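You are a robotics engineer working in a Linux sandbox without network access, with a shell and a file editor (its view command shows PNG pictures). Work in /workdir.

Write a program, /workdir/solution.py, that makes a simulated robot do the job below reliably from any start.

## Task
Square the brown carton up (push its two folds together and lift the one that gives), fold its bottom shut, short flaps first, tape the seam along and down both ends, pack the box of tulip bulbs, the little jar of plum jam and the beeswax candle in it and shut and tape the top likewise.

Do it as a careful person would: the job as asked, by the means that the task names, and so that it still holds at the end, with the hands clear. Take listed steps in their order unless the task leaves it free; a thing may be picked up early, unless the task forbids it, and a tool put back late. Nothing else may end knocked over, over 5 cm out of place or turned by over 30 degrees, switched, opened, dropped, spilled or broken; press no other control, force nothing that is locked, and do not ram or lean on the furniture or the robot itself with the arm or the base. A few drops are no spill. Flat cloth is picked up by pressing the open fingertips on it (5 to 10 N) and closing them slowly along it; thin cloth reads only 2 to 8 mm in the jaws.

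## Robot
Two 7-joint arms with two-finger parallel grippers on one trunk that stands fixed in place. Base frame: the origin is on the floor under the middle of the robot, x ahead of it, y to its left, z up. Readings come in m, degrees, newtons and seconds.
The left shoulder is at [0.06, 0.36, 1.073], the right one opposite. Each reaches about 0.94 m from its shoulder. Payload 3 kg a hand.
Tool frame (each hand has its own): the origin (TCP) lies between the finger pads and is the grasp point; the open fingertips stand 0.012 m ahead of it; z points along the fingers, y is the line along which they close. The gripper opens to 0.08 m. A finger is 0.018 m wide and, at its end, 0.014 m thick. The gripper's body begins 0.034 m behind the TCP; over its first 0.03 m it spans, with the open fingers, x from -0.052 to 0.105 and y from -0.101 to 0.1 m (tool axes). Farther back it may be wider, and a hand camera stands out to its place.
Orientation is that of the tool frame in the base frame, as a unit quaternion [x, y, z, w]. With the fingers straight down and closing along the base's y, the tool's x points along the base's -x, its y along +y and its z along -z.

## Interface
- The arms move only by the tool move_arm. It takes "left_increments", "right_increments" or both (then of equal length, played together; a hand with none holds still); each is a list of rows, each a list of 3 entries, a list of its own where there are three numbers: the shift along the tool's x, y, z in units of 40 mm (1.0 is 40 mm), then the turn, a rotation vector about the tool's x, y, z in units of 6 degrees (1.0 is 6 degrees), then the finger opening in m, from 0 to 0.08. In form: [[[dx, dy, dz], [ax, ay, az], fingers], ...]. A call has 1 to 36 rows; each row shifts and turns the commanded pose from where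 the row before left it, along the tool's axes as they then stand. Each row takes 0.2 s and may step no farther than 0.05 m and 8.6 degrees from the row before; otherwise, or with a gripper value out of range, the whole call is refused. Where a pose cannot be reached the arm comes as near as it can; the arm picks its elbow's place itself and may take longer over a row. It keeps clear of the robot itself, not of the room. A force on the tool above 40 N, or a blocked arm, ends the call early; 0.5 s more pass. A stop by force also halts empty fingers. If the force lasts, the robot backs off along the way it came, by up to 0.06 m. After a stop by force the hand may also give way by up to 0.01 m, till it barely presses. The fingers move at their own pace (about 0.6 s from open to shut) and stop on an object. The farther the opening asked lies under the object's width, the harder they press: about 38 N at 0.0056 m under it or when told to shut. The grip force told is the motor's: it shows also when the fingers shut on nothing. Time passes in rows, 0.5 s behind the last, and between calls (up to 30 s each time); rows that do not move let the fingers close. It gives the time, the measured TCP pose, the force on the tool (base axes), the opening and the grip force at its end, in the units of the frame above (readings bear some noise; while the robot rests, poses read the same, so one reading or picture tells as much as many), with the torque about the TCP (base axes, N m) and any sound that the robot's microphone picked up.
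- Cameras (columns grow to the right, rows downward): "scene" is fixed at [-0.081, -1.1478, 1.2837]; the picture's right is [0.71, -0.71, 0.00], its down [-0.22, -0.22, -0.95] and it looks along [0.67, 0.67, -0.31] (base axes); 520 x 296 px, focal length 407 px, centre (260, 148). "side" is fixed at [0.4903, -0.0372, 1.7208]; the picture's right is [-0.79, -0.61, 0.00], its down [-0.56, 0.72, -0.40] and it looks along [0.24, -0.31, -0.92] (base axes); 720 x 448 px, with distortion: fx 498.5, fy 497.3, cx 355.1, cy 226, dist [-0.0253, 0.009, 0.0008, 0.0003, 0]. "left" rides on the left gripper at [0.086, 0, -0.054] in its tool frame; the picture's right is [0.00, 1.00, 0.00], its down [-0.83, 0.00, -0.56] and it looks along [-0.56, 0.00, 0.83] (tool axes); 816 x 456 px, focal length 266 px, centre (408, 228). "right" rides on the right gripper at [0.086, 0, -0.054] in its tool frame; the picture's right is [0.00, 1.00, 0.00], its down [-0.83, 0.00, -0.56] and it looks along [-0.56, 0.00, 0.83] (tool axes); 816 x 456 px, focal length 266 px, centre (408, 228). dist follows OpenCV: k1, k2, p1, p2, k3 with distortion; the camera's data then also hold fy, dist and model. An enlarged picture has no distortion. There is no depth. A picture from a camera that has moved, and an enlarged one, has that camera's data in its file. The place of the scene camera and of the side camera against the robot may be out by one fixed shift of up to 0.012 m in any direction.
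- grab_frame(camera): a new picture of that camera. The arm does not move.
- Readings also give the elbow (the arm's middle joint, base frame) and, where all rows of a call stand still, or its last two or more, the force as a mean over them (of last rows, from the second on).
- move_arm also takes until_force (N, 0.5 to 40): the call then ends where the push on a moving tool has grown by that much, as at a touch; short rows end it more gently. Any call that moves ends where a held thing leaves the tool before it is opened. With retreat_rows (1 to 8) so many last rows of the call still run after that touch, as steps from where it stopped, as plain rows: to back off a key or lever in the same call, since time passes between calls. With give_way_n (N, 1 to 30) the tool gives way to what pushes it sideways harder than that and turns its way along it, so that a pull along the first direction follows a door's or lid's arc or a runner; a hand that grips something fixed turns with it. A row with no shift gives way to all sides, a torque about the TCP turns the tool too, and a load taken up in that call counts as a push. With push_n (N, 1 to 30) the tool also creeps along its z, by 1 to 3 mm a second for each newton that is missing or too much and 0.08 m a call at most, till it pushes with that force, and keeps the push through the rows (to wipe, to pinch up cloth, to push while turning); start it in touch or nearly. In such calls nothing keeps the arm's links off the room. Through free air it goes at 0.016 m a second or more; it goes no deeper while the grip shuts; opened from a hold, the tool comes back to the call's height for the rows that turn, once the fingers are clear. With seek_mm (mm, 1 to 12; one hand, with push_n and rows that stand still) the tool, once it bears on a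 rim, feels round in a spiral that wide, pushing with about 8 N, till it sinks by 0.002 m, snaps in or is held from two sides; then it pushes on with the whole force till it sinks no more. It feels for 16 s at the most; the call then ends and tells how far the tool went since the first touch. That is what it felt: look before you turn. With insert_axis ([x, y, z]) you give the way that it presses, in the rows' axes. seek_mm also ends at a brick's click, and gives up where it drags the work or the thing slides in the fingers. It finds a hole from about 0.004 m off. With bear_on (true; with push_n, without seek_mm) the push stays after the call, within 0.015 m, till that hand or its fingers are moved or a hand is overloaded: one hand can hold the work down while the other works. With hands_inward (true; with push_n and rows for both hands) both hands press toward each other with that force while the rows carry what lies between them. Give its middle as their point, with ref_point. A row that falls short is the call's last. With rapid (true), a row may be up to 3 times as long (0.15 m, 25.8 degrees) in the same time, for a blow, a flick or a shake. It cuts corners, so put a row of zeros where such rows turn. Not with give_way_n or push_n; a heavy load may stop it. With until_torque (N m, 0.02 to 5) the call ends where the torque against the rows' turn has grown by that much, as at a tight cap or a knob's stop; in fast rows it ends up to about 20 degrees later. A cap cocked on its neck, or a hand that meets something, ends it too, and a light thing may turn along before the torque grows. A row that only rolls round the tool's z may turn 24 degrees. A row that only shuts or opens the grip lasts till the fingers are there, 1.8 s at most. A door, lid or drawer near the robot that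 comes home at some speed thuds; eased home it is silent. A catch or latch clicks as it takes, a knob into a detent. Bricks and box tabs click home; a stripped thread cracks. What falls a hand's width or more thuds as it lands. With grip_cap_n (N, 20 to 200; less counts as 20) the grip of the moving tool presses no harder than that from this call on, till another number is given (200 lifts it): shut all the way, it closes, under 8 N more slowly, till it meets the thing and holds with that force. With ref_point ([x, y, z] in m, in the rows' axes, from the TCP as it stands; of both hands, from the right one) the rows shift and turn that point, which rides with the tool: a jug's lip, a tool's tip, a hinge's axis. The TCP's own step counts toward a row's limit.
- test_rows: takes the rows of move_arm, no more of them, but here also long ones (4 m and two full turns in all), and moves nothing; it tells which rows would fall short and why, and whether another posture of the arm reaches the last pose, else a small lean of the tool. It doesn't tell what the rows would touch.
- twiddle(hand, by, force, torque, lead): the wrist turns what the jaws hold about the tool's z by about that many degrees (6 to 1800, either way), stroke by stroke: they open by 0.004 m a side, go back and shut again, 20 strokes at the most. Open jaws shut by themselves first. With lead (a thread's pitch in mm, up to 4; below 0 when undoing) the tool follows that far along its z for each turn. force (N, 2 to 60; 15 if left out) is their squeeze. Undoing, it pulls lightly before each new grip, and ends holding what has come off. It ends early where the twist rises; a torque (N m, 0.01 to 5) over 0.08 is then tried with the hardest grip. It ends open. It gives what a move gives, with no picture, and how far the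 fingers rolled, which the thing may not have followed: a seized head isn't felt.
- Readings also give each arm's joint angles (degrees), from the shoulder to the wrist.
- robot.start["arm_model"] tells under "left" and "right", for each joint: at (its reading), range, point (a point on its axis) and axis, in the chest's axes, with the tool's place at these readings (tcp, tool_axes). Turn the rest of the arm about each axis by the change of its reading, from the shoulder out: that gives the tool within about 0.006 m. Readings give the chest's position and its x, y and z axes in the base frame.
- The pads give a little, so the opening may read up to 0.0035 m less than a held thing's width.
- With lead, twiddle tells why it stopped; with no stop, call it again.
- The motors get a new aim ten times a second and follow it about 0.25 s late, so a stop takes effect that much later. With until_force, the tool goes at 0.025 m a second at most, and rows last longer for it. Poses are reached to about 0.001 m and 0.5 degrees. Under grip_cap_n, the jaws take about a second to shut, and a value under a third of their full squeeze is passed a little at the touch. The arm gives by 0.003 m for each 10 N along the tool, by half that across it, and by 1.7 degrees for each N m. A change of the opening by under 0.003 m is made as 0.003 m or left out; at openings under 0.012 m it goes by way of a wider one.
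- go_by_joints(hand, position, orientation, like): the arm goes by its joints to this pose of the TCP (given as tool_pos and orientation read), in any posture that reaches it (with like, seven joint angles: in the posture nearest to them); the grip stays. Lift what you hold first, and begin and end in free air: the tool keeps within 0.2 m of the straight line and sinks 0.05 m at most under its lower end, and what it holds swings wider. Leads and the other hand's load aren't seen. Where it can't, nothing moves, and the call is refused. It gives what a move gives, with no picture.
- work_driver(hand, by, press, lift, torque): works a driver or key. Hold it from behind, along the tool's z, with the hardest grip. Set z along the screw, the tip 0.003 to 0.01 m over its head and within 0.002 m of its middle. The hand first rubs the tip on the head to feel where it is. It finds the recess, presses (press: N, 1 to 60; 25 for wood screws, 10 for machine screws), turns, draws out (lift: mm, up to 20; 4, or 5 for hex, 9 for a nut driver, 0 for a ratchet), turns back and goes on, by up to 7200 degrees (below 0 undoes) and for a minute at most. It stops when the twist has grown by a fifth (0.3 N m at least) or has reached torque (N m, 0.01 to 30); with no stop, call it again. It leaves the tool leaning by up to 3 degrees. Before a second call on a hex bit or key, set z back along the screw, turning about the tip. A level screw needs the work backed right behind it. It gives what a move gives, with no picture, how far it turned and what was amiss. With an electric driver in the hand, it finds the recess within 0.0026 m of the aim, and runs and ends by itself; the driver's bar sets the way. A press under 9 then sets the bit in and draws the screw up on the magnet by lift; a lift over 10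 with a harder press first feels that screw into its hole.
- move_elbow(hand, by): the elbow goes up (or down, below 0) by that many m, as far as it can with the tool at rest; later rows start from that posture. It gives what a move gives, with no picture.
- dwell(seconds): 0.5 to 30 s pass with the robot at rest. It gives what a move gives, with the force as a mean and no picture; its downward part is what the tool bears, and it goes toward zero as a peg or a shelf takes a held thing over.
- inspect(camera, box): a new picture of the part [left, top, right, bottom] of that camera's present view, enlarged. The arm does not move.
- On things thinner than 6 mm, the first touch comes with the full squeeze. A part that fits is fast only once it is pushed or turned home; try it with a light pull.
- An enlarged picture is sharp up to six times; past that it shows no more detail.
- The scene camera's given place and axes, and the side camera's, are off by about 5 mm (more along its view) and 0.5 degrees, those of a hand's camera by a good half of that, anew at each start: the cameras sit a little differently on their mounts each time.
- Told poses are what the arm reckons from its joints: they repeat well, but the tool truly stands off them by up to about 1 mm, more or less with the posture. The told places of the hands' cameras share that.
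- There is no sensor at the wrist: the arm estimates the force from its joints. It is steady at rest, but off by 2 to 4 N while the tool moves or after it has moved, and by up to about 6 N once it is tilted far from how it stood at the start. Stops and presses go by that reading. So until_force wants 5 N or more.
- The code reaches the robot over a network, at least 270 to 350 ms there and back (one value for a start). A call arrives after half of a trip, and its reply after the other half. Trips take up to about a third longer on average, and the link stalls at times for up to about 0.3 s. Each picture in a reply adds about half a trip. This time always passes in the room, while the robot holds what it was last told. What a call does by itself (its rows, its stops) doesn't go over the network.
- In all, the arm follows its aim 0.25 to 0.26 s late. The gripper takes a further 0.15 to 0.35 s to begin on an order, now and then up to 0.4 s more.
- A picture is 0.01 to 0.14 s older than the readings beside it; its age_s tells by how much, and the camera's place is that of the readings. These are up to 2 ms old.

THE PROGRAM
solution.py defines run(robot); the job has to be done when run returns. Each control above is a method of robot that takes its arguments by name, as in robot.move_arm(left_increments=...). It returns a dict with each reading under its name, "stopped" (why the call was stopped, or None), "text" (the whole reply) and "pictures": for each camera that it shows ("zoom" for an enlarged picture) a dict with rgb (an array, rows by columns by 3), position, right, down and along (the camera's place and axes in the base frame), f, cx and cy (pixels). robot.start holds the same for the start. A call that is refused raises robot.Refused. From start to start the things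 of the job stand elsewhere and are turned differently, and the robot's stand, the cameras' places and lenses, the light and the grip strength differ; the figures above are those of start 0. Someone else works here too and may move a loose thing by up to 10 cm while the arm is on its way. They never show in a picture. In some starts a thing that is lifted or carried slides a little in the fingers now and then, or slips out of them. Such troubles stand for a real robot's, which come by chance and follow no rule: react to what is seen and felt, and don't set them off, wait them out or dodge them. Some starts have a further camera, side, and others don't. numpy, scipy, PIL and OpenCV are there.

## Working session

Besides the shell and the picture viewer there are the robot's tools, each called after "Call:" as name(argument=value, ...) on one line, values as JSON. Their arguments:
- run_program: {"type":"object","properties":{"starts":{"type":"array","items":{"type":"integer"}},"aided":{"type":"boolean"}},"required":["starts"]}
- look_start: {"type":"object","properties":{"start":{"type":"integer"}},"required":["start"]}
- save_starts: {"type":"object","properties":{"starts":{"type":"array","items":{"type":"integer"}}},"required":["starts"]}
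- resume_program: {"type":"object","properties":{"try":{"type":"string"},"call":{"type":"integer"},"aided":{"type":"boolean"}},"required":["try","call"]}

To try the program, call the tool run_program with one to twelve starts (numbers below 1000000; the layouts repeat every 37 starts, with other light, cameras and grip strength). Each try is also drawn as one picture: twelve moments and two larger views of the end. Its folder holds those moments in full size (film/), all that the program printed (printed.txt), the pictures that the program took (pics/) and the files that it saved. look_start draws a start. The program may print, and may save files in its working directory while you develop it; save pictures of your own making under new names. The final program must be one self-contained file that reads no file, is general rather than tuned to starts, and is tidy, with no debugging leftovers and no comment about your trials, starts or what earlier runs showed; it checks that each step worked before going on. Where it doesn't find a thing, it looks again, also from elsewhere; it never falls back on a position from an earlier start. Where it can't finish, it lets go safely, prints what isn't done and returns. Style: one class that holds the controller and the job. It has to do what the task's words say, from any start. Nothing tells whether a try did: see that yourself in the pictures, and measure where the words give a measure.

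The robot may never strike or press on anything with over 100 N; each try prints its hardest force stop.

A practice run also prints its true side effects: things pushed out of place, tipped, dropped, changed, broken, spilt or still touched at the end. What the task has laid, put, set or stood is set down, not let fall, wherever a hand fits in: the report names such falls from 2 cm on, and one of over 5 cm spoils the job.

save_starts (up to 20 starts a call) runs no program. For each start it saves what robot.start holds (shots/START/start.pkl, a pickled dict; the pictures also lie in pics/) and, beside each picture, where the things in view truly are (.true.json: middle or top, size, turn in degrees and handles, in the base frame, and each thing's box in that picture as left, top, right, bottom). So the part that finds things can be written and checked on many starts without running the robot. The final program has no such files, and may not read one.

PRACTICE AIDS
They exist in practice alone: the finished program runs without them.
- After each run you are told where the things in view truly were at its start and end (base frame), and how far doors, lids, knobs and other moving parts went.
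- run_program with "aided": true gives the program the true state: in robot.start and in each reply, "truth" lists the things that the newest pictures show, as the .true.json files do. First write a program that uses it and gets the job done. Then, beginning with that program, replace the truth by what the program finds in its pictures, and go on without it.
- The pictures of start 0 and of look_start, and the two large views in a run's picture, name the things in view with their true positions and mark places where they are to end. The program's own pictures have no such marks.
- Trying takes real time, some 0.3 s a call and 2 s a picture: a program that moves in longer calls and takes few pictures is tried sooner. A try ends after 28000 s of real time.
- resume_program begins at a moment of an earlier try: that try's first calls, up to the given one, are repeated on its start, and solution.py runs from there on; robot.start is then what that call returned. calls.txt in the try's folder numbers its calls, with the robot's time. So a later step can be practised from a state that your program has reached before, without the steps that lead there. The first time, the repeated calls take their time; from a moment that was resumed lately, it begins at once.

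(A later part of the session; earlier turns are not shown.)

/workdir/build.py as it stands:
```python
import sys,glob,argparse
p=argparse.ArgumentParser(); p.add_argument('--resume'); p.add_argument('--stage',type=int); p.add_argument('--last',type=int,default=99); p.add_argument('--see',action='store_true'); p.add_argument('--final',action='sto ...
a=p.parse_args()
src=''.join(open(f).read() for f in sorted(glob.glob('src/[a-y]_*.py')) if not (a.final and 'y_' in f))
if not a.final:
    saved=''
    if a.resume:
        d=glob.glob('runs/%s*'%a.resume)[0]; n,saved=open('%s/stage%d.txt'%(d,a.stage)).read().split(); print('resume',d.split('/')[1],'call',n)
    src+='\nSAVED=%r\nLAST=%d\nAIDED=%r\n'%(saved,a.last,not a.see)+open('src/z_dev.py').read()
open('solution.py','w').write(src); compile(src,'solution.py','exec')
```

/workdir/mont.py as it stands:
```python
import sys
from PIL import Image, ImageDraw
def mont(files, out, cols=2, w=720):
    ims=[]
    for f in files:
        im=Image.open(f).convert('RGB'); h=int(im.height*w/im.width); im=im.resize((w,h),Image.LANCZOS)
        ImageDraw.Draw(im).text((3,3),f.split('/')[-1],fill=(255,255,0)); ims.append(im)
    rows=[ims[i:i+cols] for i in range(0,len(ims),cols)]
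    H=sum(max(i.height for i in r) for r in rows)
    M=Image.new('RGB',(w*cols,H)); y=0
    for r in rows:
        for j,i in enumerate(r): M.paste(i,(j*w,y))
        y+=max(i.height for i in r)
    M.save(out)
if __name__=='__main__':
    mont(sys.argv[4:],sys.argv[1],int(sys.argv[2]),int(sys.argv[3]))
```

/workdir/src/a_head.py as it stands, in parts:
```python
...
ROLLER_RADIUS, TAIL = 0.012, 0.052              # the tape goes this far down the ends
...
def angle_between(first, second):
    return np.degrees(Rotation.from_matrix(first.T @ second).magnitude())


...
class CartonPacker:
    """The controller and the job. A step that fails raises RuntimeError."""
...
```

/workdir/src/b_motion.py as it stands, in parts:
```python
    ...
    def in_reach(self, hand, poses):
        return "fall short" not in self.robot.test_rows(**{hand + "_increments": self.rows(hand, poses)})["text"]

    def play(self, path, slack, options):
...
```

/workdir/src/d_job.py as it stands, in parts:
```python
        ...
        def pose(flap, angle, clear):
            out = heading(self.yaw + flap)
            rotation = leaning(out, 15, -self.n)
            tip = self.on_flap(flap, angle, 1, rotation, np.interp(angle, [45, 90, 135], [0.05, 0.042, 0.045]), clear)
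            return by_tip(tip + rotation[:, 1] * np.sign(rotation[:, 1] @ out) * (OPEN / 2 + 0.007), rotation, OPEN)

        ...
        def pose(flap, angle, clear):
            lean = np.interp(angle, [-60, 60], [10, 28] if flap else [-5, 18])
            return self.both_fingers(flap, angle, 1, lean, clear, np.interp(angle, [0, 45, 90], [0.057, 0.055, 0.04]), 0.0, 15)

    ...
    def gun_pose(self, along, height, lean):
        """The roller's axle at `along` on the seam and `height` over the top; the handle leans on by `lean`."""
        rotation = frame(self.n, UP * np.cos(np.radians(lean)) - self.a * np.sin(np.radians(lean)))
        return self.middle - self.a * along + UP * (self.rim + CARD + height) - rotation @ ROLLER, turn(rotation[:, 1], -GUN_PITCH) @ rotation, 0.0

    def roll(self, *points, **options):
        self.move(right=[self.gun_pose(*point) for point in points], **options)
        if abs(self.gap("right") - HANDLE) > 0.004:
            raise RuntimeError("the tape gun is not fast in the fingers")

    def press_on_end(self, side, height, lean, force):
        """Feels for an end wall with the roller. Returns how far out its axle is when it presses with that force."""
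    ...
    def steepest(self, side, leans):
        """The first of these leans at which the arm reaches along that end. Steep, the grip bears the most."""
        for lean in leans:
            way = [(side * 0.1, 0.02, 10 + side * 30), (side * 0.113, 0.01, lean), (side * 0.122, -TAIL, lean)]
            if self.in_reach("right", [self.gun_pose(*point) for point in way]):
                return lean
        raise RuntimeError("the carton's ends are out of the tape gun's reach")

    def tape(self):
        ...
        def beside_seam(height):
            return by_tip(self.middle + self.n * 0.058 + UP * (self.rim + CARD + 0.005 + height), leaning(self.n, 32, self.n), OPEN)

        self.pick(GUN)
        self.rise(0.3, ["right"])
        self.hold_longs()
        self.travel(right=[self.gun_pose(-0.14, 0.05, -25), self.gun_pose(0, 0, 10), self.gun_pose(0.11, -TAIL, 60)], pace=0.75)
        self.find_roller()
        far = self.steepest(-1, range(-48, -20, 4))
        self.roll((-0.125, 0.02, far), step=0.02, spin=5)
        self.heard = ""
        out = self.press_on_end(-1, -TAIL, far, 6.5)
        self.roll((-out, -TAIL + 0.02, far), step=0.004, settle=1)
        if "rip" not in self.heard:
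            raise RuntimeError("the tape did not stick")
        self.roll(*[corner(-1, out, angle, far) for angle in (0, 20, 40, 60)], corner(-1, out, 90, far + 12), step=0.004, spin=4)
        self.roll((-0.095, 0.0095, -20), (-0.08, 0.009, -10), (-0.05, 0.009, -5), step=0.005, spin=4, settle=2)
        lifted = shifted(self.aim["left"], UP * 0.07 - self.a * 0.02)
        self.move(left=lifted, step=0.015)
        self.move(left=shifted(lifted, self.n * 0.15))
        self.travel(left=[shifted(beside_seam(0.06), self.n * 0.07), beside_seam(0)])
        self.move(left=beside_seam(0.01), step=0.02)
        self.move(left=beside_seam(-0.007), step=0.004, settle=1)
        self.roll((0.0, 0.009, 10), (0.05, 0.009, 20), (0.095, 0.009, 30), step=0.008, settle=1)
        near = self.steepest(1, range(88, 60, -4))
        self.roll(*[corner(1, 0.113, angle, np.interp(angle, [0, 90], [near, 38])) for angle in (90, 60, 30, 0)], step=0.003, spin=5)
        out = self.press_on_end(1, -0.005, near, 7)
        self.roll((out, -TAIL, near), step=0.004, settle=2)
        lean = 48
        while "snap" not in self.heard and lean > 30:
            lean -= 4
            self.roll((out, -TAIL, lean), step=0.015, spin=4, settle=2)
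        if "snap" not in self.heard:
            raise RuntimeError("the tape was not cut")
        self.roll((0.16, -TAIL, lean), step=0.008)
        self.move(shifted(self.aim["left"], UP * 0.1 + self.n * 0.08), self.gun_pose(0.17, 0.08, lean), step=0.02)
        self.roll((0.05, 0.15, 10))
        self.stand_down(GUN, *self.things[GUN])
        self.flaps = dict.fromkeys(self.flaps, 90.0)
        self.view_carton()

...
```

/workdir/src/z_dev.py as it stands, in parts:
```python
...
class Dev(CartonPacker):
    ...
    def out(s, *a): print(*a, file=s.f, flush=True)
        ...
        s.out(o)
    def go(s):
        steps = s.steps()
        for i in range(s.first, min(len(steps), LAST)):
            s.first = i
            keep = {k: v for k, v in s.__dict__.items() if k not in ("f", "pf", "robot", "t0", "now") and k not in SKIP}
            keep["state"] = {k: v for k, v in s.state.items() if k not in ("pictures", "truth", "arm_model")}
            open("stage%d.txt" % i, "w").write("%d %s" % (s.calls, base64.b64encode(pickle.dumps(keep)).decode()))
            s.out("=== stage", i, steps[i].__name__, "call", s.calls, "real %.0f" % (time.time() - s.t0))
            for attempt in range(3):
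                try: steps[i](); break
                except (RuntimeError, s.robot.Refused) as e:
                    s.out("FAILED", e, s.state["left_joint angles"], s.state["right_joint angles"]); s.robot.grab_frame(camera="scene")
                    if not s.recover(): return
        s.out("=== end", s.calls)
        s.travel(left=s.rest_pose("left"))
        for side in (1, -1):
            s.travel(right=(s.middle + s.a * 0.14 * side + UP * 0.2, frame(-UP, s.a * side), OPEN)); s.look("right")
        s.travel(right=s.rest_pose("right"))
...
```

```bash
cd /workdir && ./lg - 's/ >> .*//' 190 | grep -E 'tape|roll|press|===|FAIL|JUMP' | head -90; ls runs/073_start1 runs/073_start1/pics | tail -20
```

```text
=== stage 7 tape call 122 real 0
#125 t265 tape>pick |R p(732 -689 850) F(-1 -0 2) g60.0
#126 t266 tape>pick |R p(732 -688 800) F(-0 0 1) g60.0
#128 t269 tape>pick |R p(744 -690 800) F(-2 -0 0) g26.9
#130 t272 tape>pick |R p(745 -690 884) F(-0 -0 -4) g22.0 HELD(-28 18 9)h(61 0 -19)t0 G22 T(0.18 0.13 0.02)
#131 t274 tape>rise |R p(744 -690 1070) F(-2 -1 -3) g22.0 HELD(-28 17 10)h(61 0 -19)t1 G22 T(0.03 0.10 0.03)
#134 t280 tape>hold_longs |L p(552 -128 1022) F(-1 -3 -0) g80.0 HELD(-28 17 10)h(61 0 -19)t1 G22 T(0.09 0.01 0.04)
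#135 t285 tape>hold_longs |L p(552 -129 953) F(-2 -2 13) g39.9 HELD(-28 18 10)h(61 0 -19)t1 G22 T(0.06 0.04 0.04)
#137 t-1 find_roller>look
#140 t294 tape>roll |R p(868 -238 1060) F(3 1 -4) g22.0 HELD(-28 17 10)h(60 -0 -20)t90 G22 T(0.57 0.04 -0.02)
#141 t298 press_on_end>roll |R p(863 -237 988) F(3 0 -4) g22.0 HELD(-29 17 10)h(61 0 -19)t91 G22 T(0.54 -0.01 -0.02)
#142 t300 press_on_end>roll |R p(859 -236 989) F(8 -0 -4) g22.0 HELD(-28 18 10)h(60 0 -20)t91 G22 T(0.26 0.11 -0.43)
#143 t302 press_on_end>roll |R p(859 -236 989) F(8 -0 -3) g22.0 HELD(-28 18 10)h(60 0 -20)t91 G22 T(0.26 0.09 -0.43)
#144 t303 press_on_end>roll |R p(858 -236 989) F(8 -1 -3) g22.1 HELD(-28 18 10)h(60 -0 -20)t91 G22 T(0.15 0.16 -0.48)
#145 t305 press_on_end>roll |R p(856 -236 989) F(7 -2 -4) g22.2 HELD(-28 18 10)h(60 -1 -19)t91 G22 T(0.11 0.20 -0.60)
#146 t307 press_on_end>roll |R p(856 -236 989) F(8 -2 -4) g22.2 HELD(-28 18 10)h(60 -1 -20)t91 G22 T(0.12 0.18 -0.61)
#147 t309 press_on_end>roll |R p(856 -236 989) F(8 -2 -3) g22.2 HELD(-28 18 9)h(60 -1 -20)t91 G21 T(0.11 0.16 -0.61)
#148 t311 press_on_end>roll |R p(856 -236 990) F(8 -2 -4) g22.3 HELD(-28 18 10)h(60 -1 -19)t91 G22 T(0.08 0.24 -0.64)
#149 t313 tape>roll |R p(855 -236 1008) F(8 -3 -5) g22.4 TXT heard: rip HELD(-28 19 10)h(60 -2 -19)t90 G22 T(0.13 0.13 -0.54)
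#150 t318 tape>roll |R p(824 -224 1077) F(2 -0 -2) g22.0 TXT heard: rip, rip HELD(-29 17 10)h(61 0 -18)t90 G22 T(0.39 0.11 0.32)
#151 t324 tape>roll |R p(707 -182 1118) F(3 -0 -0) g22.0 TXT heard: rip, rip, rip HELD(-29 17 9)h(61 -0 -18)t90 G22 T(0.48 0.21 0.17)
#152 t326 tape |L p(534 -120 1017) F(-2 -2 -0) g41.1 HELD(-29 16 10)h(60 -0 -18)t90 G22 T(0.48 0.30 0.27)
#153 t328 tape |L p(583 20 1017) F(-1 -3 1) g41.1 HELD(-29 17 9)h(60 -0 -18)t90 G22 T(0.42 0.24 0.36)
#155 t334 tape |L p(637 -89 965) F(-3 0 2) g80.0 HELD(-29 17 10)h(60 0 -18)t90 G22 T(0.27 0.24 0.24)
#156 t336 tape |L p(638 -90 954) F(-4 -0 12) g80.0 HELD(-29 17 10)h(60 0 -19)t90 G22 T(0.27 0.24 0.19)
#157 t344 tape>roll |R p(472 -99 1118) F(1 -0 -3) g22.0 TXT heard: rip, rip, snap, rip HELD(-29 17 10)h(61 -0 -19)t90 G22 T(0.09 0.21 0.25)
#159 t352 tape>roll |R p(388 -70 1066) F(2 -1 -2) g22.0 HELD(-29 17 9)h(61 -1 -19)t90 G22 T(0.08 0.31 0.42)
#160 t360 tape>roll |R p(346 -56 984) F(1 -0 -3) g22.0 HELD(-28 17 9)h(61 -0 -19)t90 G22 T(-0.09 0.16 0.39)
#161 t362 press_on_end>roll |R p(340 -54 979) F(1 -1 -3) g22.0 HELD(-28 17 10)h(61 -0 -18)t90 G22 T(-0.14 0.17 0.40)
#162 t364 press_on_end>roll |R p(345 -55 979) F(1 -0 -3) g22.0 HELD(-28 17 10)h(61 0 -19)t90 G23 T(-0.17 0.15 0.39)
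#163 t366 press_on_end>roll |R p(348 -56 979) F(1 -0 -3) g22.0 HELD(-28 17 9)h(61 0 -19)t90 G22 T(-0.17 0.10 0.39)
#164 t368 press_on_end>roll |R p(351 -57 980) F(-2 1 0) g22.0 TXT heard: rip HELD(-28 17 9)h(60 -0 -19)t90 G23 T(-0.16 0.20 -0.02)
#165 t370 press_on_end>roll |R p(352 -58 980) F(-2 2 1) g22.0 HELD(-28 17 9)h(61 -0 -19)t90 G22 T(-0.17 0.20 -0.05)
#166 t372 press_on_end>roll |R p(352 -58 980) F(-4 2 2) g22.0 HELD(-28 18 9)h(61 -0 -19)t90 G22 T(-0.17 0.15 -0.07)
#167 t374 press_on_end>roll |R p(353 -58 980) F(-4 2 1) g22.0 HELD(-28 17 9)h(60 -0 -19)t90 G22 T(-0.18 0.17 -0.04)
#168 t376 press_on_end>roll |R p(353 -58 980) F(-5 2 2) g22.0 HELD(-29 18 9)h(61 -0 -19)t90 G22 T(-0.17 0.20 -0.07)
#169 t379 tape>roll |R p(354 -58 935) F(-3 2 5) g26.0 HELD(-25 24 8)h(59 -14 -15)t89 G21 T(-0.51 0.50 -0.94)
#170 t383 tape>roll |R p(363 -62 1033) F(1 -1 -3) g23.4 TXT heard: snap HELD(-35 14 9)h(57 4 -15)t88 G22 T(0.05 0.24 0.22)
#171 t385 tape |L p(664 -14 1048) F(-2 -1 -1) g80.0 |R p(356 -58 1164) F(2 0 -2) g23.0 HELD(-34 15 9)h(57 3 -15)t89 G22 T(0.16 0.26 0.37)
#172 t388 tape>roll |R p(572 -133 1268) F(1 0 -3) g22.0 HELD(-35 17 10)h(55 -0 -15)t88 G22 T(0.12 0.32 0.19)
=== stage 8 turn_over call 181 real 242
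=== stage 9 spread_top call 195 real 289
=== stage 10 <lambda> call 216 real 327
=== stage 11 <lambda> call 236 real 366
=== stage 12 <lambda> call 257 real 406
=== stage 13 fold_top_shorts call 277 real 439
=== stage 14 fold_longs call 289 real 463
=== stage 15 tape call 306 real 516
#309 t659 tape>pick |R p(742 -689 850) F(-1 0 2) g59.5
#310 t660 tape>pick |R p(742 -690 800) F(-1 -0 -0) g59.5
#312 t664 tape>pick |R p(754 -693 800) F(-2 0 1) g27.5
#314 t667 tape>pick |R p(753 -692 884) F(-1 -0 -4) g22.0 HELD(-28 17 9)h(61 0 -19)t1 G22 T(0.01 0.21 -0.16)
#315 t669 tape>rise |R p(752 -691 1070) F(-1 1 -3) g22.0 HELD(-27 18 11)h(62 0 -19)t1 G22 T(0.25 0.31 -0.08)
#318 t675 tape>hold_longs |L p(559 -125 953) F(-3 -2 1) g79.9 HELD(-28 17 11)h(61 0 -19)t1 G22 T(0.11 0.20 -0.16)
#319 t680 tape>hold_longs |L p(559 -126 884) F(-2 1 13) g40.1 HELD(-28 17 10)h(62 0 -19)t1 G22 T(0.13 0.19 -0.16)
#321 t-1 find_roller>look
#324 t690 tape>roll |R p(877 -234 992) F(3 -0 -3) g22.0 HELD(-28 17 10)h(60 0 -20)t90 G22 T(0.49 0.00 -0.02)
#325 t693 press_on_end>roll |R p(872 -232 918) F(2 0 -4) g22.0 HELD(-28 17 10)h(61 0 -20)t90 G22 T(0.37 0.02 -0.14)
#326 t695 press_on_end>roll |R p(867 -230 919) F(5 0 -4) g22.0 HELD(-28 18 10)h(61 -0 -19)t90 G22 T(0.25 -0.03 -0.40)
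#327 t697 press_on_end>roll |R p(866 -230 920) F(7 0 -3) g22.1 TXT heard: rip HELD(-28 17 10)h(60 -0 -19)t91 G23 T(0.13 0.04 -0.54)
#328 t698 press_on_end>roll |R p(865 -230 919) F(7 0 -2) g22.2 HELD(-28 17 10)h(60 -2 -19)t91 G22 T(0.01 0.00 -0.56)
#329 t700 press_on_end>roll |R p(865 -230 919) F(7 0 -2) g22.2 HELD(-28 17 10)h(60 -2 -19)t91 G22 T(0.01 0.01 -0.57)
#330 t702 press_on_end>roll |R p(864 -229 919) F(9 -0 -3) g22.3 HELD(-28 18 10)h(60 -1 -19)t91 G22 T(0.06 0.00 -0.71)
#331 t704 tape>roll |R p(863 -230 939) F(9 0 -4) g22.4 TXT heard: snap, rip HELD(-28 18 9)h(60 -1 -19)t90 G22 T(0.36 0.02 -0.62)
#332 t709 tape>roll |R p(832 -219 1007) F(3 1 -3) g22.0 TXT heard: rip, rip HELD(-29 17 10)h(61 0 -18)t90 G22 T(0.49 0.11 0.20)
#333 t716 tape>roll |R p(714 -180 1048) F(3 1 4) g22.0 TXT heard: rip, rip HELD(-28 16 10)h(60 1 -17)t90 G22 T(0.54 0.07 0.32)
#334 t718 tape |L p(540 -118 947) F(-2 -3 0) g38.3 HELD(-29 16 10)h(60 0 -18)t90 G22 T(0.56 0.12 0.36)
#335 t719 tape |L p(587 22 948) F(-2 -3 0) g38.3 HELD(-29 16 10)h(60 0 -18)t90 G22 T(0.53 0.16 0.39)
#337 t725 tape |L p(643 -86 895) F(-3 0 0) g80.0 HELD(-29 17 10)h(61 0 -17)t90 G22 T(0.47 0.25 0.38)
#338 t727 tape |L p(643 -86 884) F(-5 2 12) g80.0 HELD(-29 17 10)h(61 1 -17)t90 G22 T(0.48 0.24 0.33)
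#339 t735 tape>roll |R p(477 -101 1046) F(2 -0 2) g22.0 TXT heard: rip, rip, rip, rip HELD(-28 16 10)h(61 -0 -18)t90 G22 T(-0.11 0.40 -0.08)
#341 t743 tape>roll |R p(394 -73 992) F(2 -0 -3) g22.1 HELD(-29 17 10)h(61 0 -19)t90 G23 T(-0.01 0.24 0.33)
#342 t750 tape>roll |R p(352 -59 910) F(1 1 -4) g22.0 HELD(-28 17 9)h(61 -1 -19)t90 G22 T(-0.11 0.22 0.32)
#343 t752 press_on_end>roll |R p(346 -58 905) F(2 0 -3) g22.0 HELD(-27 17 9)h(62 -0 -18)t90 G22 T(-0.03 0.27 0.38)
#344 t754 press_on_end>roll |R p(351 -59 905) F(1 -0 -4) g22.0 TXT heard: rip HELD(-28 17 9)h(62 -0 -19)t90 G22 T(-0.10 0.10 0.33)
#345 t756 press_on_end>roll |R p(351 -59 905) F(-5 2 -2) g22.0 HELD(-28 17 10)h(62 -0 -19)t90 G22 T(-0.01 0.11 0.41)
#346 t760 tape>roll |R p(352 -60 858) F(-2 1 -4) g22.0 TXT heard: rip, rip, snap, rip HELD(-27 17 10)h(61 -0 -19)t90 G22 T(-0.04 0.36 0.47)
#347 t764 tape>roll |R p(369 -65 959) F(2 -1 -3) g22.0 HELD(-28 16 10)h(61 -0 -18)t90 G22 T(0.11 0.36 0.30)
#348 t766 tape |L p(668 -10 979) F(-3 -1 0) g80.0 |R p(361 -61 1090) F(1 -1 -3) g22.0 TXT heard: snap HELD(-28 17 10)h(61 0 -18)t90 G22 T(0.15 0.30 0.40)
#349 t769 tape>roll |R p(576 -131 1195) F(1 -1 -4) g22.0 HELD(-28 17 10)h(61 -0 -18)t90 G22 T(0.30 0.33 0.28)
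=== end 358
338_right.json
338_right.png
352_left.json
352_left.png
353_right.json
353_right.png
355_right.json
355_right.png
365_left.json
365_left.png
369_right.json
369_right.png
408_left.json
408_left.png
409_right.json
409_right.png
412_right.json
412_right.png
414_right.json
414_right.png
```

View /workdir/runs/073_start1/film.png

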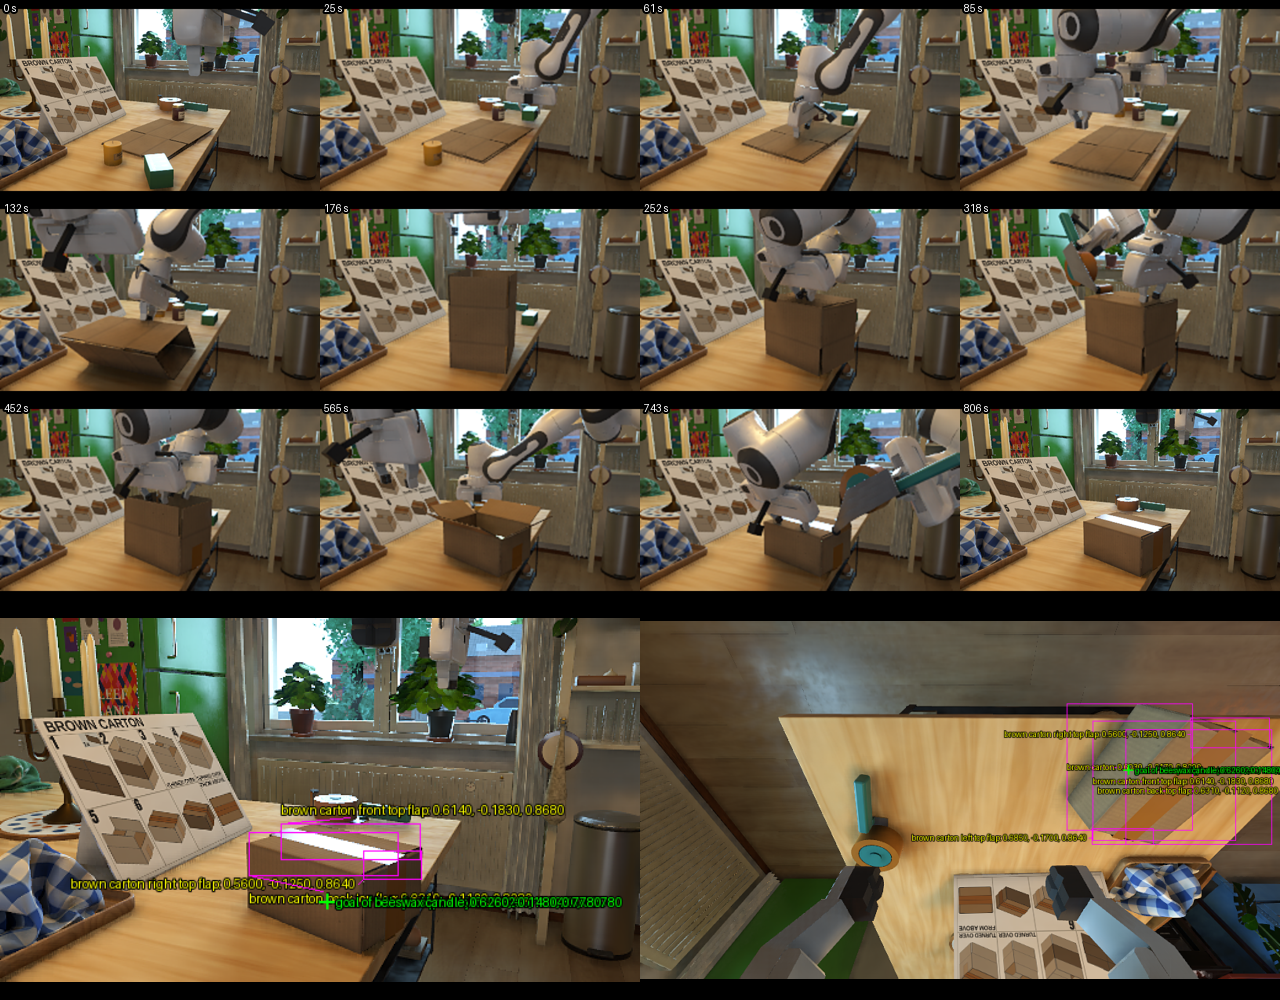

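```bash
cd /workdir && python3 mont.py tmp/m.png 2 816 runs/073_start1/pics/412_right.png runs/073_start1/pics/414_right.png runs/073_start1/pics/408_left.png runs/073_start1/pics/409_right.png; ls runs/073_start1/pics | grep png | tr '\n' ' '; grep -n 'snap' runs/073_start1/calls.txt | head; head -c 1500 runs/073_start1/calls.txt
```

```text
153_right.png 155_right.png 165_left.png 170_right.png 219_left.png 220_right.png 222_left.png 223_right.png 234_left.png 235_right.png 238_left.png 239_right.png 248_left.png 249_right.png 257_left.png 258_right.png 261_right.png 268_left.png 269_right.png 278_left.png 279_right.png 282_right.png 290_left.png 291_right.png 300_left.png 301_right.png 304_right.png 312_left.png 313_right.png 321_left.png 322_right.png 325_left.png 326_right.png 334_left.png 335_right.png 337_left.png 338_right.png 352_left.png 353_right.png 355_right.png 365_left.png 369_right.png 408_left.png 409_right.png 412_right.png 414_right.png 1 0.9 s move_arm
2 3.0 s move_arm
3 3.3 s grab_frame
4 3.8 s grab_frame
5 6.8 s move_arm
6 11.3 s move_arm
7 11.6 s grab_frame
8 13.4 s move_arm
9 14.8 s move_arm
10 16.7 s move_arm
11 18.5 s move_arm
12 23.4 s move_arm
13 25.0 s move_arm
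14 27.3 s move_arm
15 28.7 s move_arm
16 30.3 s move_arm
17 34.8 s move_arm
18 35.1 s grab_frame
19 37.6 s move_arm
20 39.0 s move_arm
21 41.2 s move_arm
22 43.0 s move_arm
23 48.4 s move_arm
24 50.7 s move_arm
25 52.7 s move_arm
26 54.4 s move_arm
27 56.0 s move_arm
28 58.6 s move_arm
29 58.9 s grab_frame
30 61.1 s move_arm
31 62.9 s move_arm
32 65.9 s move_arm
33 67.5 s move_arm
34 68.9 s move_arm
35 69.2 s grab_frame
36 73.3 s move_arm
37 73.6 s grab_frame
38 74.1 s grab_frame
39 76.3 s move_arm
40 78.1 s move_arm
41 80.1 s move_arm
42 81.7 s move_arm
43 83.1 s move_arm
44 83.5 s grab_frame
45 85.5 s move_arm
46 85.8 s grab_frame
47 86.2 s grab_frame
48 88.2 s move_arm
49 91.0 s move_arm
50 94.6 s move_arm
51 101.2 s move_arm
52 103.8 s move_arm
53 105.2 s move_arm
54 109.2 s move_arm
55 109.5 s grab_frame
56 111.5 s move_arm
57 113.7 s move_arm
58 118.4 s move_arm
59 122.3 s move_arm
60 124.9 s move_arm
61 127.7 s move_arm
62 128.7 s move_arm
63 130.3 s move_arm
64 131.9 s move_arm
65 133.5 s move_arm
66 137.3 s move_arm
67 139.7 s move_arm
68 140.0 s grab_frame
69 140.4 s grab_frame
70 146.6 s move_arm
71 146.9 s grab_frame
72 147.4 s grab_frame
73 149.8 s move_arm
74 151.8 s move_arm
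75 153.2 s move_arm
76 161.2 s move_arm
77 162.2 s m
```

View /workdir/tmp/m.png

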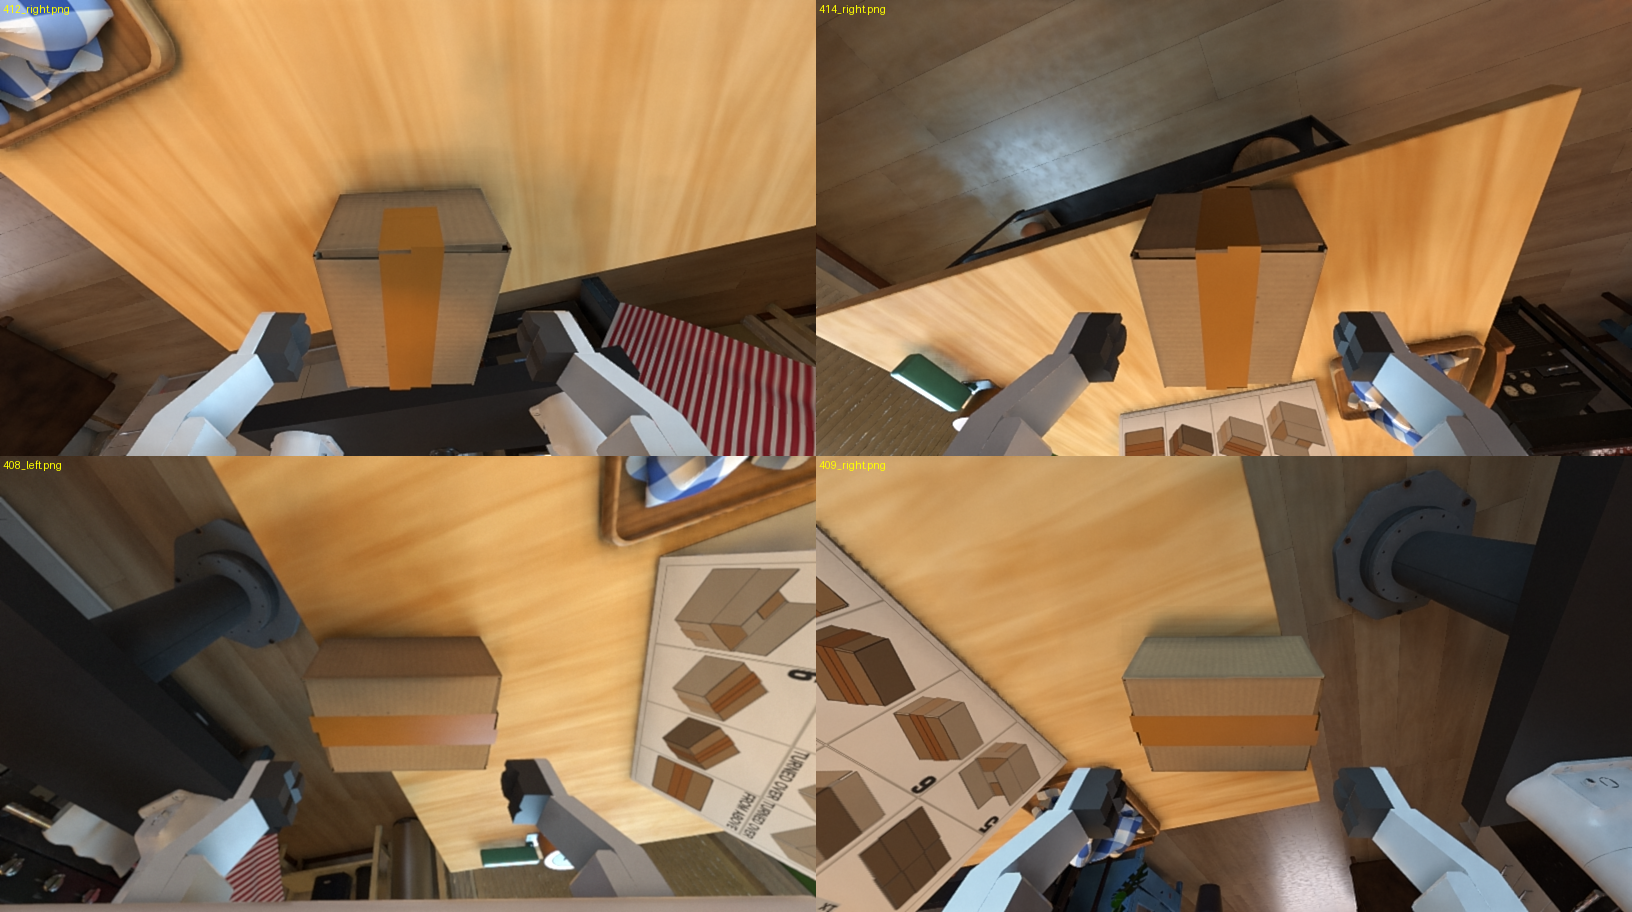

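```bash
cd /workdir && python3 - <<'E'
import re
s=open('src/z_dev.py').read()
s=s.replace('''    def go(s):''','''    def play(s, path, slack, options):
        try: return CartonPacker.play(s, path, slack, options)
        finally:
            for h, poses in path.items():
                p, R = s.pose(h); e = p - poses[-1][0]; t = angle_between(R, poses[-1][1])
                if len(poses) > 1 and poses[-1] is poses[-2] and (np.linalg.norm(e) > 0.003 or t > 1.5): s.out("   ERR", h, np.round(e * 1000, 1), "%.1f deg" % t, s.state[h + "_joint angles"], [l for l in s.state["text"].split("\\n") if "joints allow" in l])
    def go(s):''')
open('src/z_dev.py','w').write(s)
s=open('src/d_job.py').read()
s=s.replace('''        out = self.press_on_end(1, -0.005, near, 7)
        self.roll((out, -TAIL, near), step=0.004, settle=2)
        lean = 48
        while "snap" not in self.heard and lean > 30:
            lean -= 4
            self.roll((out, -TAIL, lean), step=0.015, spin=4, settle=2)
        if "snap" not in self.heard:
            raise RuntimeError("the tape was not cut")
''','''        out = self.press_on_end(1, -0.018, near, 7)
        self.roll((out, -TAIL, near), step=0.004, settle=2)
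        self.heard, lean = "", 48
        while "snap" not in self.heard and lean > 30:
            lean -= 4
            self.roll((out, -TAIL, lean), step=0.015, spin=4, settle=2)
        if "snap" not in self.heard:
            raise RuntimeError("the tape was not cut")
''')
open('src/d_job.py','w').write(s)
E
python3 build.py --resume 072_start1 --stage 7 --last 8
```

```text
resume 072_start1 call 122
```

Call:
resume_program(try="072_start1", call=122, aided=true)

```text
start 1: the program ran to its end; ended at 295 s after 18 calls; force stops 0; side effects: pc carton back bottom is still touched; pc carton front bottom is still touched; pc gun is still touched; picture: runs/074_start1/film.png
truly, at the start (base frame, m): brown carton middle [0.708, -0.217, 0.772], turned -102.0 degrees; box of tulip bulbs middle [0.594, -0.022, 0.791], turned 125.0 degrees; brown carton inside top [0.667, -0.208, 0.843], turned -102.0 degrees; little jar of plum jam middle [0.716, -0.522, 0.804], turned -94.0 degrees; beeswax candle middle [0.737, -0.052, 0.797], turned -83.0 degrees; brown carton back bottom flap middle [0.597, -0.336, 0.781], turned to 0.0 degrees (shut 90.0, open 0.0); brown carton right bottom flap middle [0.595, -0.367, 0.774], turned to -0.0 degrees (shut 90.0, open 0.0); brown carton left bottom flap middle [0.636, -0.171, 0.778], turned to 0.0 degrees (shut 90.0, open 0.0); brown carton back wall middle [0.679, -0.353, 0.781], turned to 178.0 degrees (shut 90.0, open 0.0); brown carton front bottom flap middle [0.626, -0.199, 0.772], turned to 0.0 degrees (shut 90.0, open 0.0); brown carton left wall middle [0.714, -0.187, 0.778], turned to 2.0 degrees (shut 90.0, open 0.0); brown carton back top flap middle [0.761, -0.371, 0.781], turned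 to 0.0 degrees (shut 90.0, open 0.0)
truly, at the end (base frame, m): brown carton middle [0.59, -0.221, 0.889], turned -18.0 degrees; box of tulip bulbs middle [0.58, -0.53, 0.791], turned 90.0 degrees; brown carton inside top [0.613, -0.152, 0.931], turned -18.0 degrees; little jar of plum jam middle [0.716, -0.522, 0.804], turned -94.0 degrees; beeswax candle middle [0.811, -0.539, 0.797], turned -165.0 degrees; brown carton left bottom flap middle [0.552, -0.134, 0.933], turned to 90.0 degrees (shut 90.0, open 0.0); teal tape gun middle [0.862, -0.234, 1.031], turned 159.0 degrees; brown carton left wall middle [0.519, -0.122, 0.889], turned to 87.3 degrees (shut 90.0, open 0.0); brown carton front bottom flap middle [0.601, -0.187, 0.937], turned to 90.3 degrees (shut 90.0, open 0.0); brown carton back bottom flap middle [0.63, -0.12, 0.937], turned to 90.3 degrees (shut 90.0, open 0.0); brown carton back wall middle [0.641, -0.086, 0.889], turned to 92.6 degrees (shut 90.0, open 0.0); brown carton right bottom flap middle [0.679, -0.172, 0.933], turned to 90.0 degrees (shut 90.0, open 0.0); brown carton left top flap middle [0.519, -0.122, 0.809], turned to 0.0 degrees (shut 90.0, open 0.0); brown carton back top flap middle [0.641, -0.087, 0.805], turned to 1.2 degrees (shut 90.0, open 0.0); brown carton right wall middle [0.712, -0.185, 0.889], turned to 87.3 degrees (shut 90.0, open 0.0); brown carton right top flap middle [0.712, -0.185, 0.809], turned to -0.0 degrees (shut 90.0, open 0.0)
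truly, parts that move: brown carton back bottom flap turns from 90 (shut) to 0 (open) degrees: 0 at the start, 0 to 90.3 on the way, 90.3 at the end; brown carton right bottom flap turns from 90 (shut) to 0 (open) degrees: -0 at the start, -0 to 90 on the way, 90 at the end; brown carton left bottom flap turns from 90 (shut) to 0 (open) degrees: 0 at the start, 0 to 90 on the way, 90 at the end; brown carton back wall turns from 90 (shut) to 0 (open) degrees: 178 at the start, 92.5 to 178 on the way, 92.6 at the end; brown carton front bottom flap turns from 90 (shut) to 0 (open) degrees: 0 at the start, 0 to 90.3 on the way, 90.3 at the end; brown carton left wall turns from 90 (shut) to 0 (open) degrees: 2 at the start, 2 to 87.5 on the way, 87.3 at the end; brown carton back top flap turns from 90 (shut) to 0 (open) degrees: 0 at the start, 0 to 1.3 on the way, 1.2 at the end; brown carton right wall turns from 90 (shut) to 0 (open) degrees: 87.5 at the start, 87.3 to 87.5 on the way, 87.3 at the end
```

```bash
cd /workdir && ./lg - 's/ >> .*//' 210 | sed -n '15,80p'; d=$(ls -d runs/* | tail -1); python3 mont.py tmp/m.png 2 700 $(ls $d/pics/*.png | tail -2)
```

```text
#134 t280 tape>hold_longs |L p(553 -128 1021) F(-1 -3 0) g80.0 HELD(-28 18 11)h(61 -0 -19)t1 G22 T(0.08 0.01 0.01)
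#135 t285 tape>hold_longs |L p(552 -129 953) F(-2 -2 13) g40.0 HELD(-27 18 11)h(61 -0 -19)t1 G22 T(0.10 0.03 -0.02)
   ERR left [-0.4 -1.5  6.6] 0.4 deg [28.4, 28.8, 19.4, 101.0, -21.6, 42.5, 39.7] ["left joints allow a turn about the tool's z of: [270.0, -120.0]"]
#136 t292 travel>swing |R p(843 -229 1131) F(3 0 -4) g22.0 HELD(-28 18 10)h(61 -0 -19)t91 G22 T(0.32 0.06 0.06)
#137 t-1 find_roller>look
#138 t-1 steepest>in_reach
#139 t294 tape>roll |R p(869 -238 1064) F(3 2 -4) g22.0 TXT right hand out of reach, approached as far as the arm can: row 5 (row 5: joint 7 at its end (1 is at the shoulder); short by 0.016 m and 4.0 degrees) 
FAILED a pose was out of reach [28.4, 28.7, 19.3, 101.1, -21.6, 42.4, 39.8] [-2.4, 58.9, -6.3, 48.2, 83.6, 86.7, 118.4]
#140 t-1 
```

View /workdir/tmp/m.png

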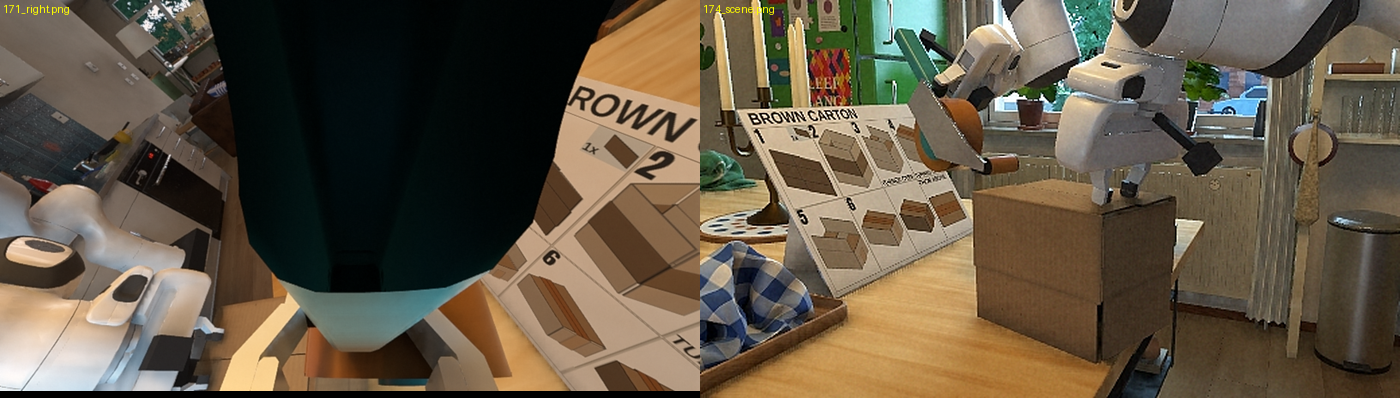

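```bash
cd /workdir && python3 - <<'E'
s=open('src/d_job.py').read()
s=s.replace('''            way = [(side * 0.1, 0.02, 10 + side * 30), (side * 0.113, 0.01, lean), (side * 0.122, -TAIL, lean)]
            if self.in_reach("right", [self.gun_pose(*point) for point in way]):
                return lean
''','''            way = [(0.1, 0.02), (0.128, 0.02), (0.128, -TAIL), (0.11, -TAIL), (0.11, 0.01)]
            if self.in_reach("right", [self.gun_pose(side * along, height, lean + side * 3) for along, height in way]):
                return lean
''').replace("range(-48, -20, 4)","range(-46, -20, 3)").replace("range(88, 60, -4)","range(86, 60, -3)")
open('src/d_job.py','w').write(s)
E
python3 build.py --resume 072_start1 --stage 7 --last 8
```

```text
resume 072_start1 call 122
```

Call:
resume_program(try="072_start1", call=122, aided=true)

```text
start 1: the program ran to its end; ended at 381 s after 51 calls; force stops 0; side effects: pc carton back bottom is still touched; pc gun is still touched; picture: runs/075_start1/film.png
truly, at the start (base frame, m): brown carton middle [0.708, -0.217, 0.772], turned -102.0 degrees; box of tulip bulbs middle [0.594, -0.022, 0.791], turned 125.0 degrees; brown carton inside top [0.667, -0.208, 0.843], turned -102.0 degrees; little jar of plum jam middle [0.716, -0.522, 0.804], turned -94.0 degrees; beeswax candle middle [0.737, -0.052, 0.797], turned -83.0 degrees; brown carton back bottom flap middle [0.597, -0.336, 0.781], turned to 0.0 degrees (shut 90.0, open 0.0); brown carton right bottom flap middle [0.595, -0.367, 0.774], turned to -0.0 degrees (shut 90.0, open 0.0); brown carton left bottom flap middle [0.636, -0.171, 0.778], turned to 0.0 degrees (shut 90.0, open 0.0); brown carton back wall middle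 [0.679, -0.353, 0.781], turned to 178.0 degrees (shut 90.0, open 0.0); brown carton front bottom flap middle [0.626, -0.199, 0.772], turned to 0.0 degrees (shut 90.0, open 0.0); brown carton left wall middle [0.714, -0.187, 0.778], turned to 2.0 degrees (shut 90.0, open 0.0); brown carton back top flap middle [0.761, -0.371, 0.781], turned to 0.0 degrees (shut 90.0, open 0.0)
truly, at the end (base frame, m): brown carton middle [0.597, -0.221, 0.889], turned -16.0 degrees; box of tulip bulbs middle [0.58, -0.53, 0.791], turned 90.0 degrees; brown carton inside top [0.617, -0.152, 0.931], turned -16.0 degrees; little jar of plum jam middle [0.716, -0.522, 0.804], turned -94.0 degrees; beeswax candle middle [0.811, -0.539, 0.797], turned -165.0 degrees; brown carton back bottom flap middle [0.633, -0.119, 0.937], turned to 90.2 degrees (shut 90.0, open 0.0); teal tape gun middle [0.49, -0.104, 1.038], turned -18.0 degrees; brown carton back wall middle [0.643, -0.085, 0.889], turned to 92.6 degrees (shut 90.0, open 0.0); brown carton right bottom flap middle [0.684, -0.17, 0.933], turned to 89.9 degrees (shut 90.0, open 0.0); brown carton left bottom flap middle [0.556, -0.136, 0.933], turned to 89.9 degrees (shut 90.0, open 0.0); brown carton front bottom flap middle [0.607, -0.187, 0.937], turned to 90.2 degrees (shut 90.0, open 0.0); brown carton right wall middle [0.718, -0.181, 0.889], turned to 87.4 degrees (shut 90.0, open 0.0); brown carton left wall middle [0.522, -0.125, 0.889], turned to 87.4 degrees (shut 90.0, open 0.0); brown carton back top flap middle [0.643, -0.085, 0.805], turned to 0.6 degrees (shut 90.0, open 0.0); brown carton right top flap middle [0.718, -0.181, 0.809], turned to -0.0 degrees (shut 90.0, open 0.0); brown carton left top flap middle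 [0.522, -0.125, 0.809], turned to 0.0 degrees (shut 90.0, open 0.0)
truly, parts that move: brown carton back bottom flap turns from 90 (shut) to 0 (open) degrees: 0 at the start, 0 to 90.3 on the way, 90.2 at the end; brown carton right bottom flap turns from 90 (shut) to 0 (open) degrees: -0 at the start, -0 to 90 on the way, 89.9 at the end; brown carton left bottom flap turns from 90 (shut) to 0 (open) degrees: 0 at the start, 0 to 90 on the way, 89.9 at the end; brown carton back wall turns from 90 (shut) to 0 (open) degrees: 178 at the start, 92.5 to 178 on the way, 92.6 at the end; brown carton front bottom flap turns from 90 (shut) to 0 (open) degrees: 0 at the start, 0 to 90.3 on the way, 90.2 at the end; brown carton left wall turns from 90 (shut) to 0 (open) degrees: 2 at the start, 2 to 87.5 on the way, 87.4 at the end; brown carton back top flap turns from 90 (shut) to 0 (open) degrees: 0 at the start, 0 to 1.3 on the way, 0.6 at the end; brown carton right wall turns from 90 (shut) to 0 (open) degrees: 87.5 at the start, 87.3 to 87.5 on the way, 87.4 at the end
```

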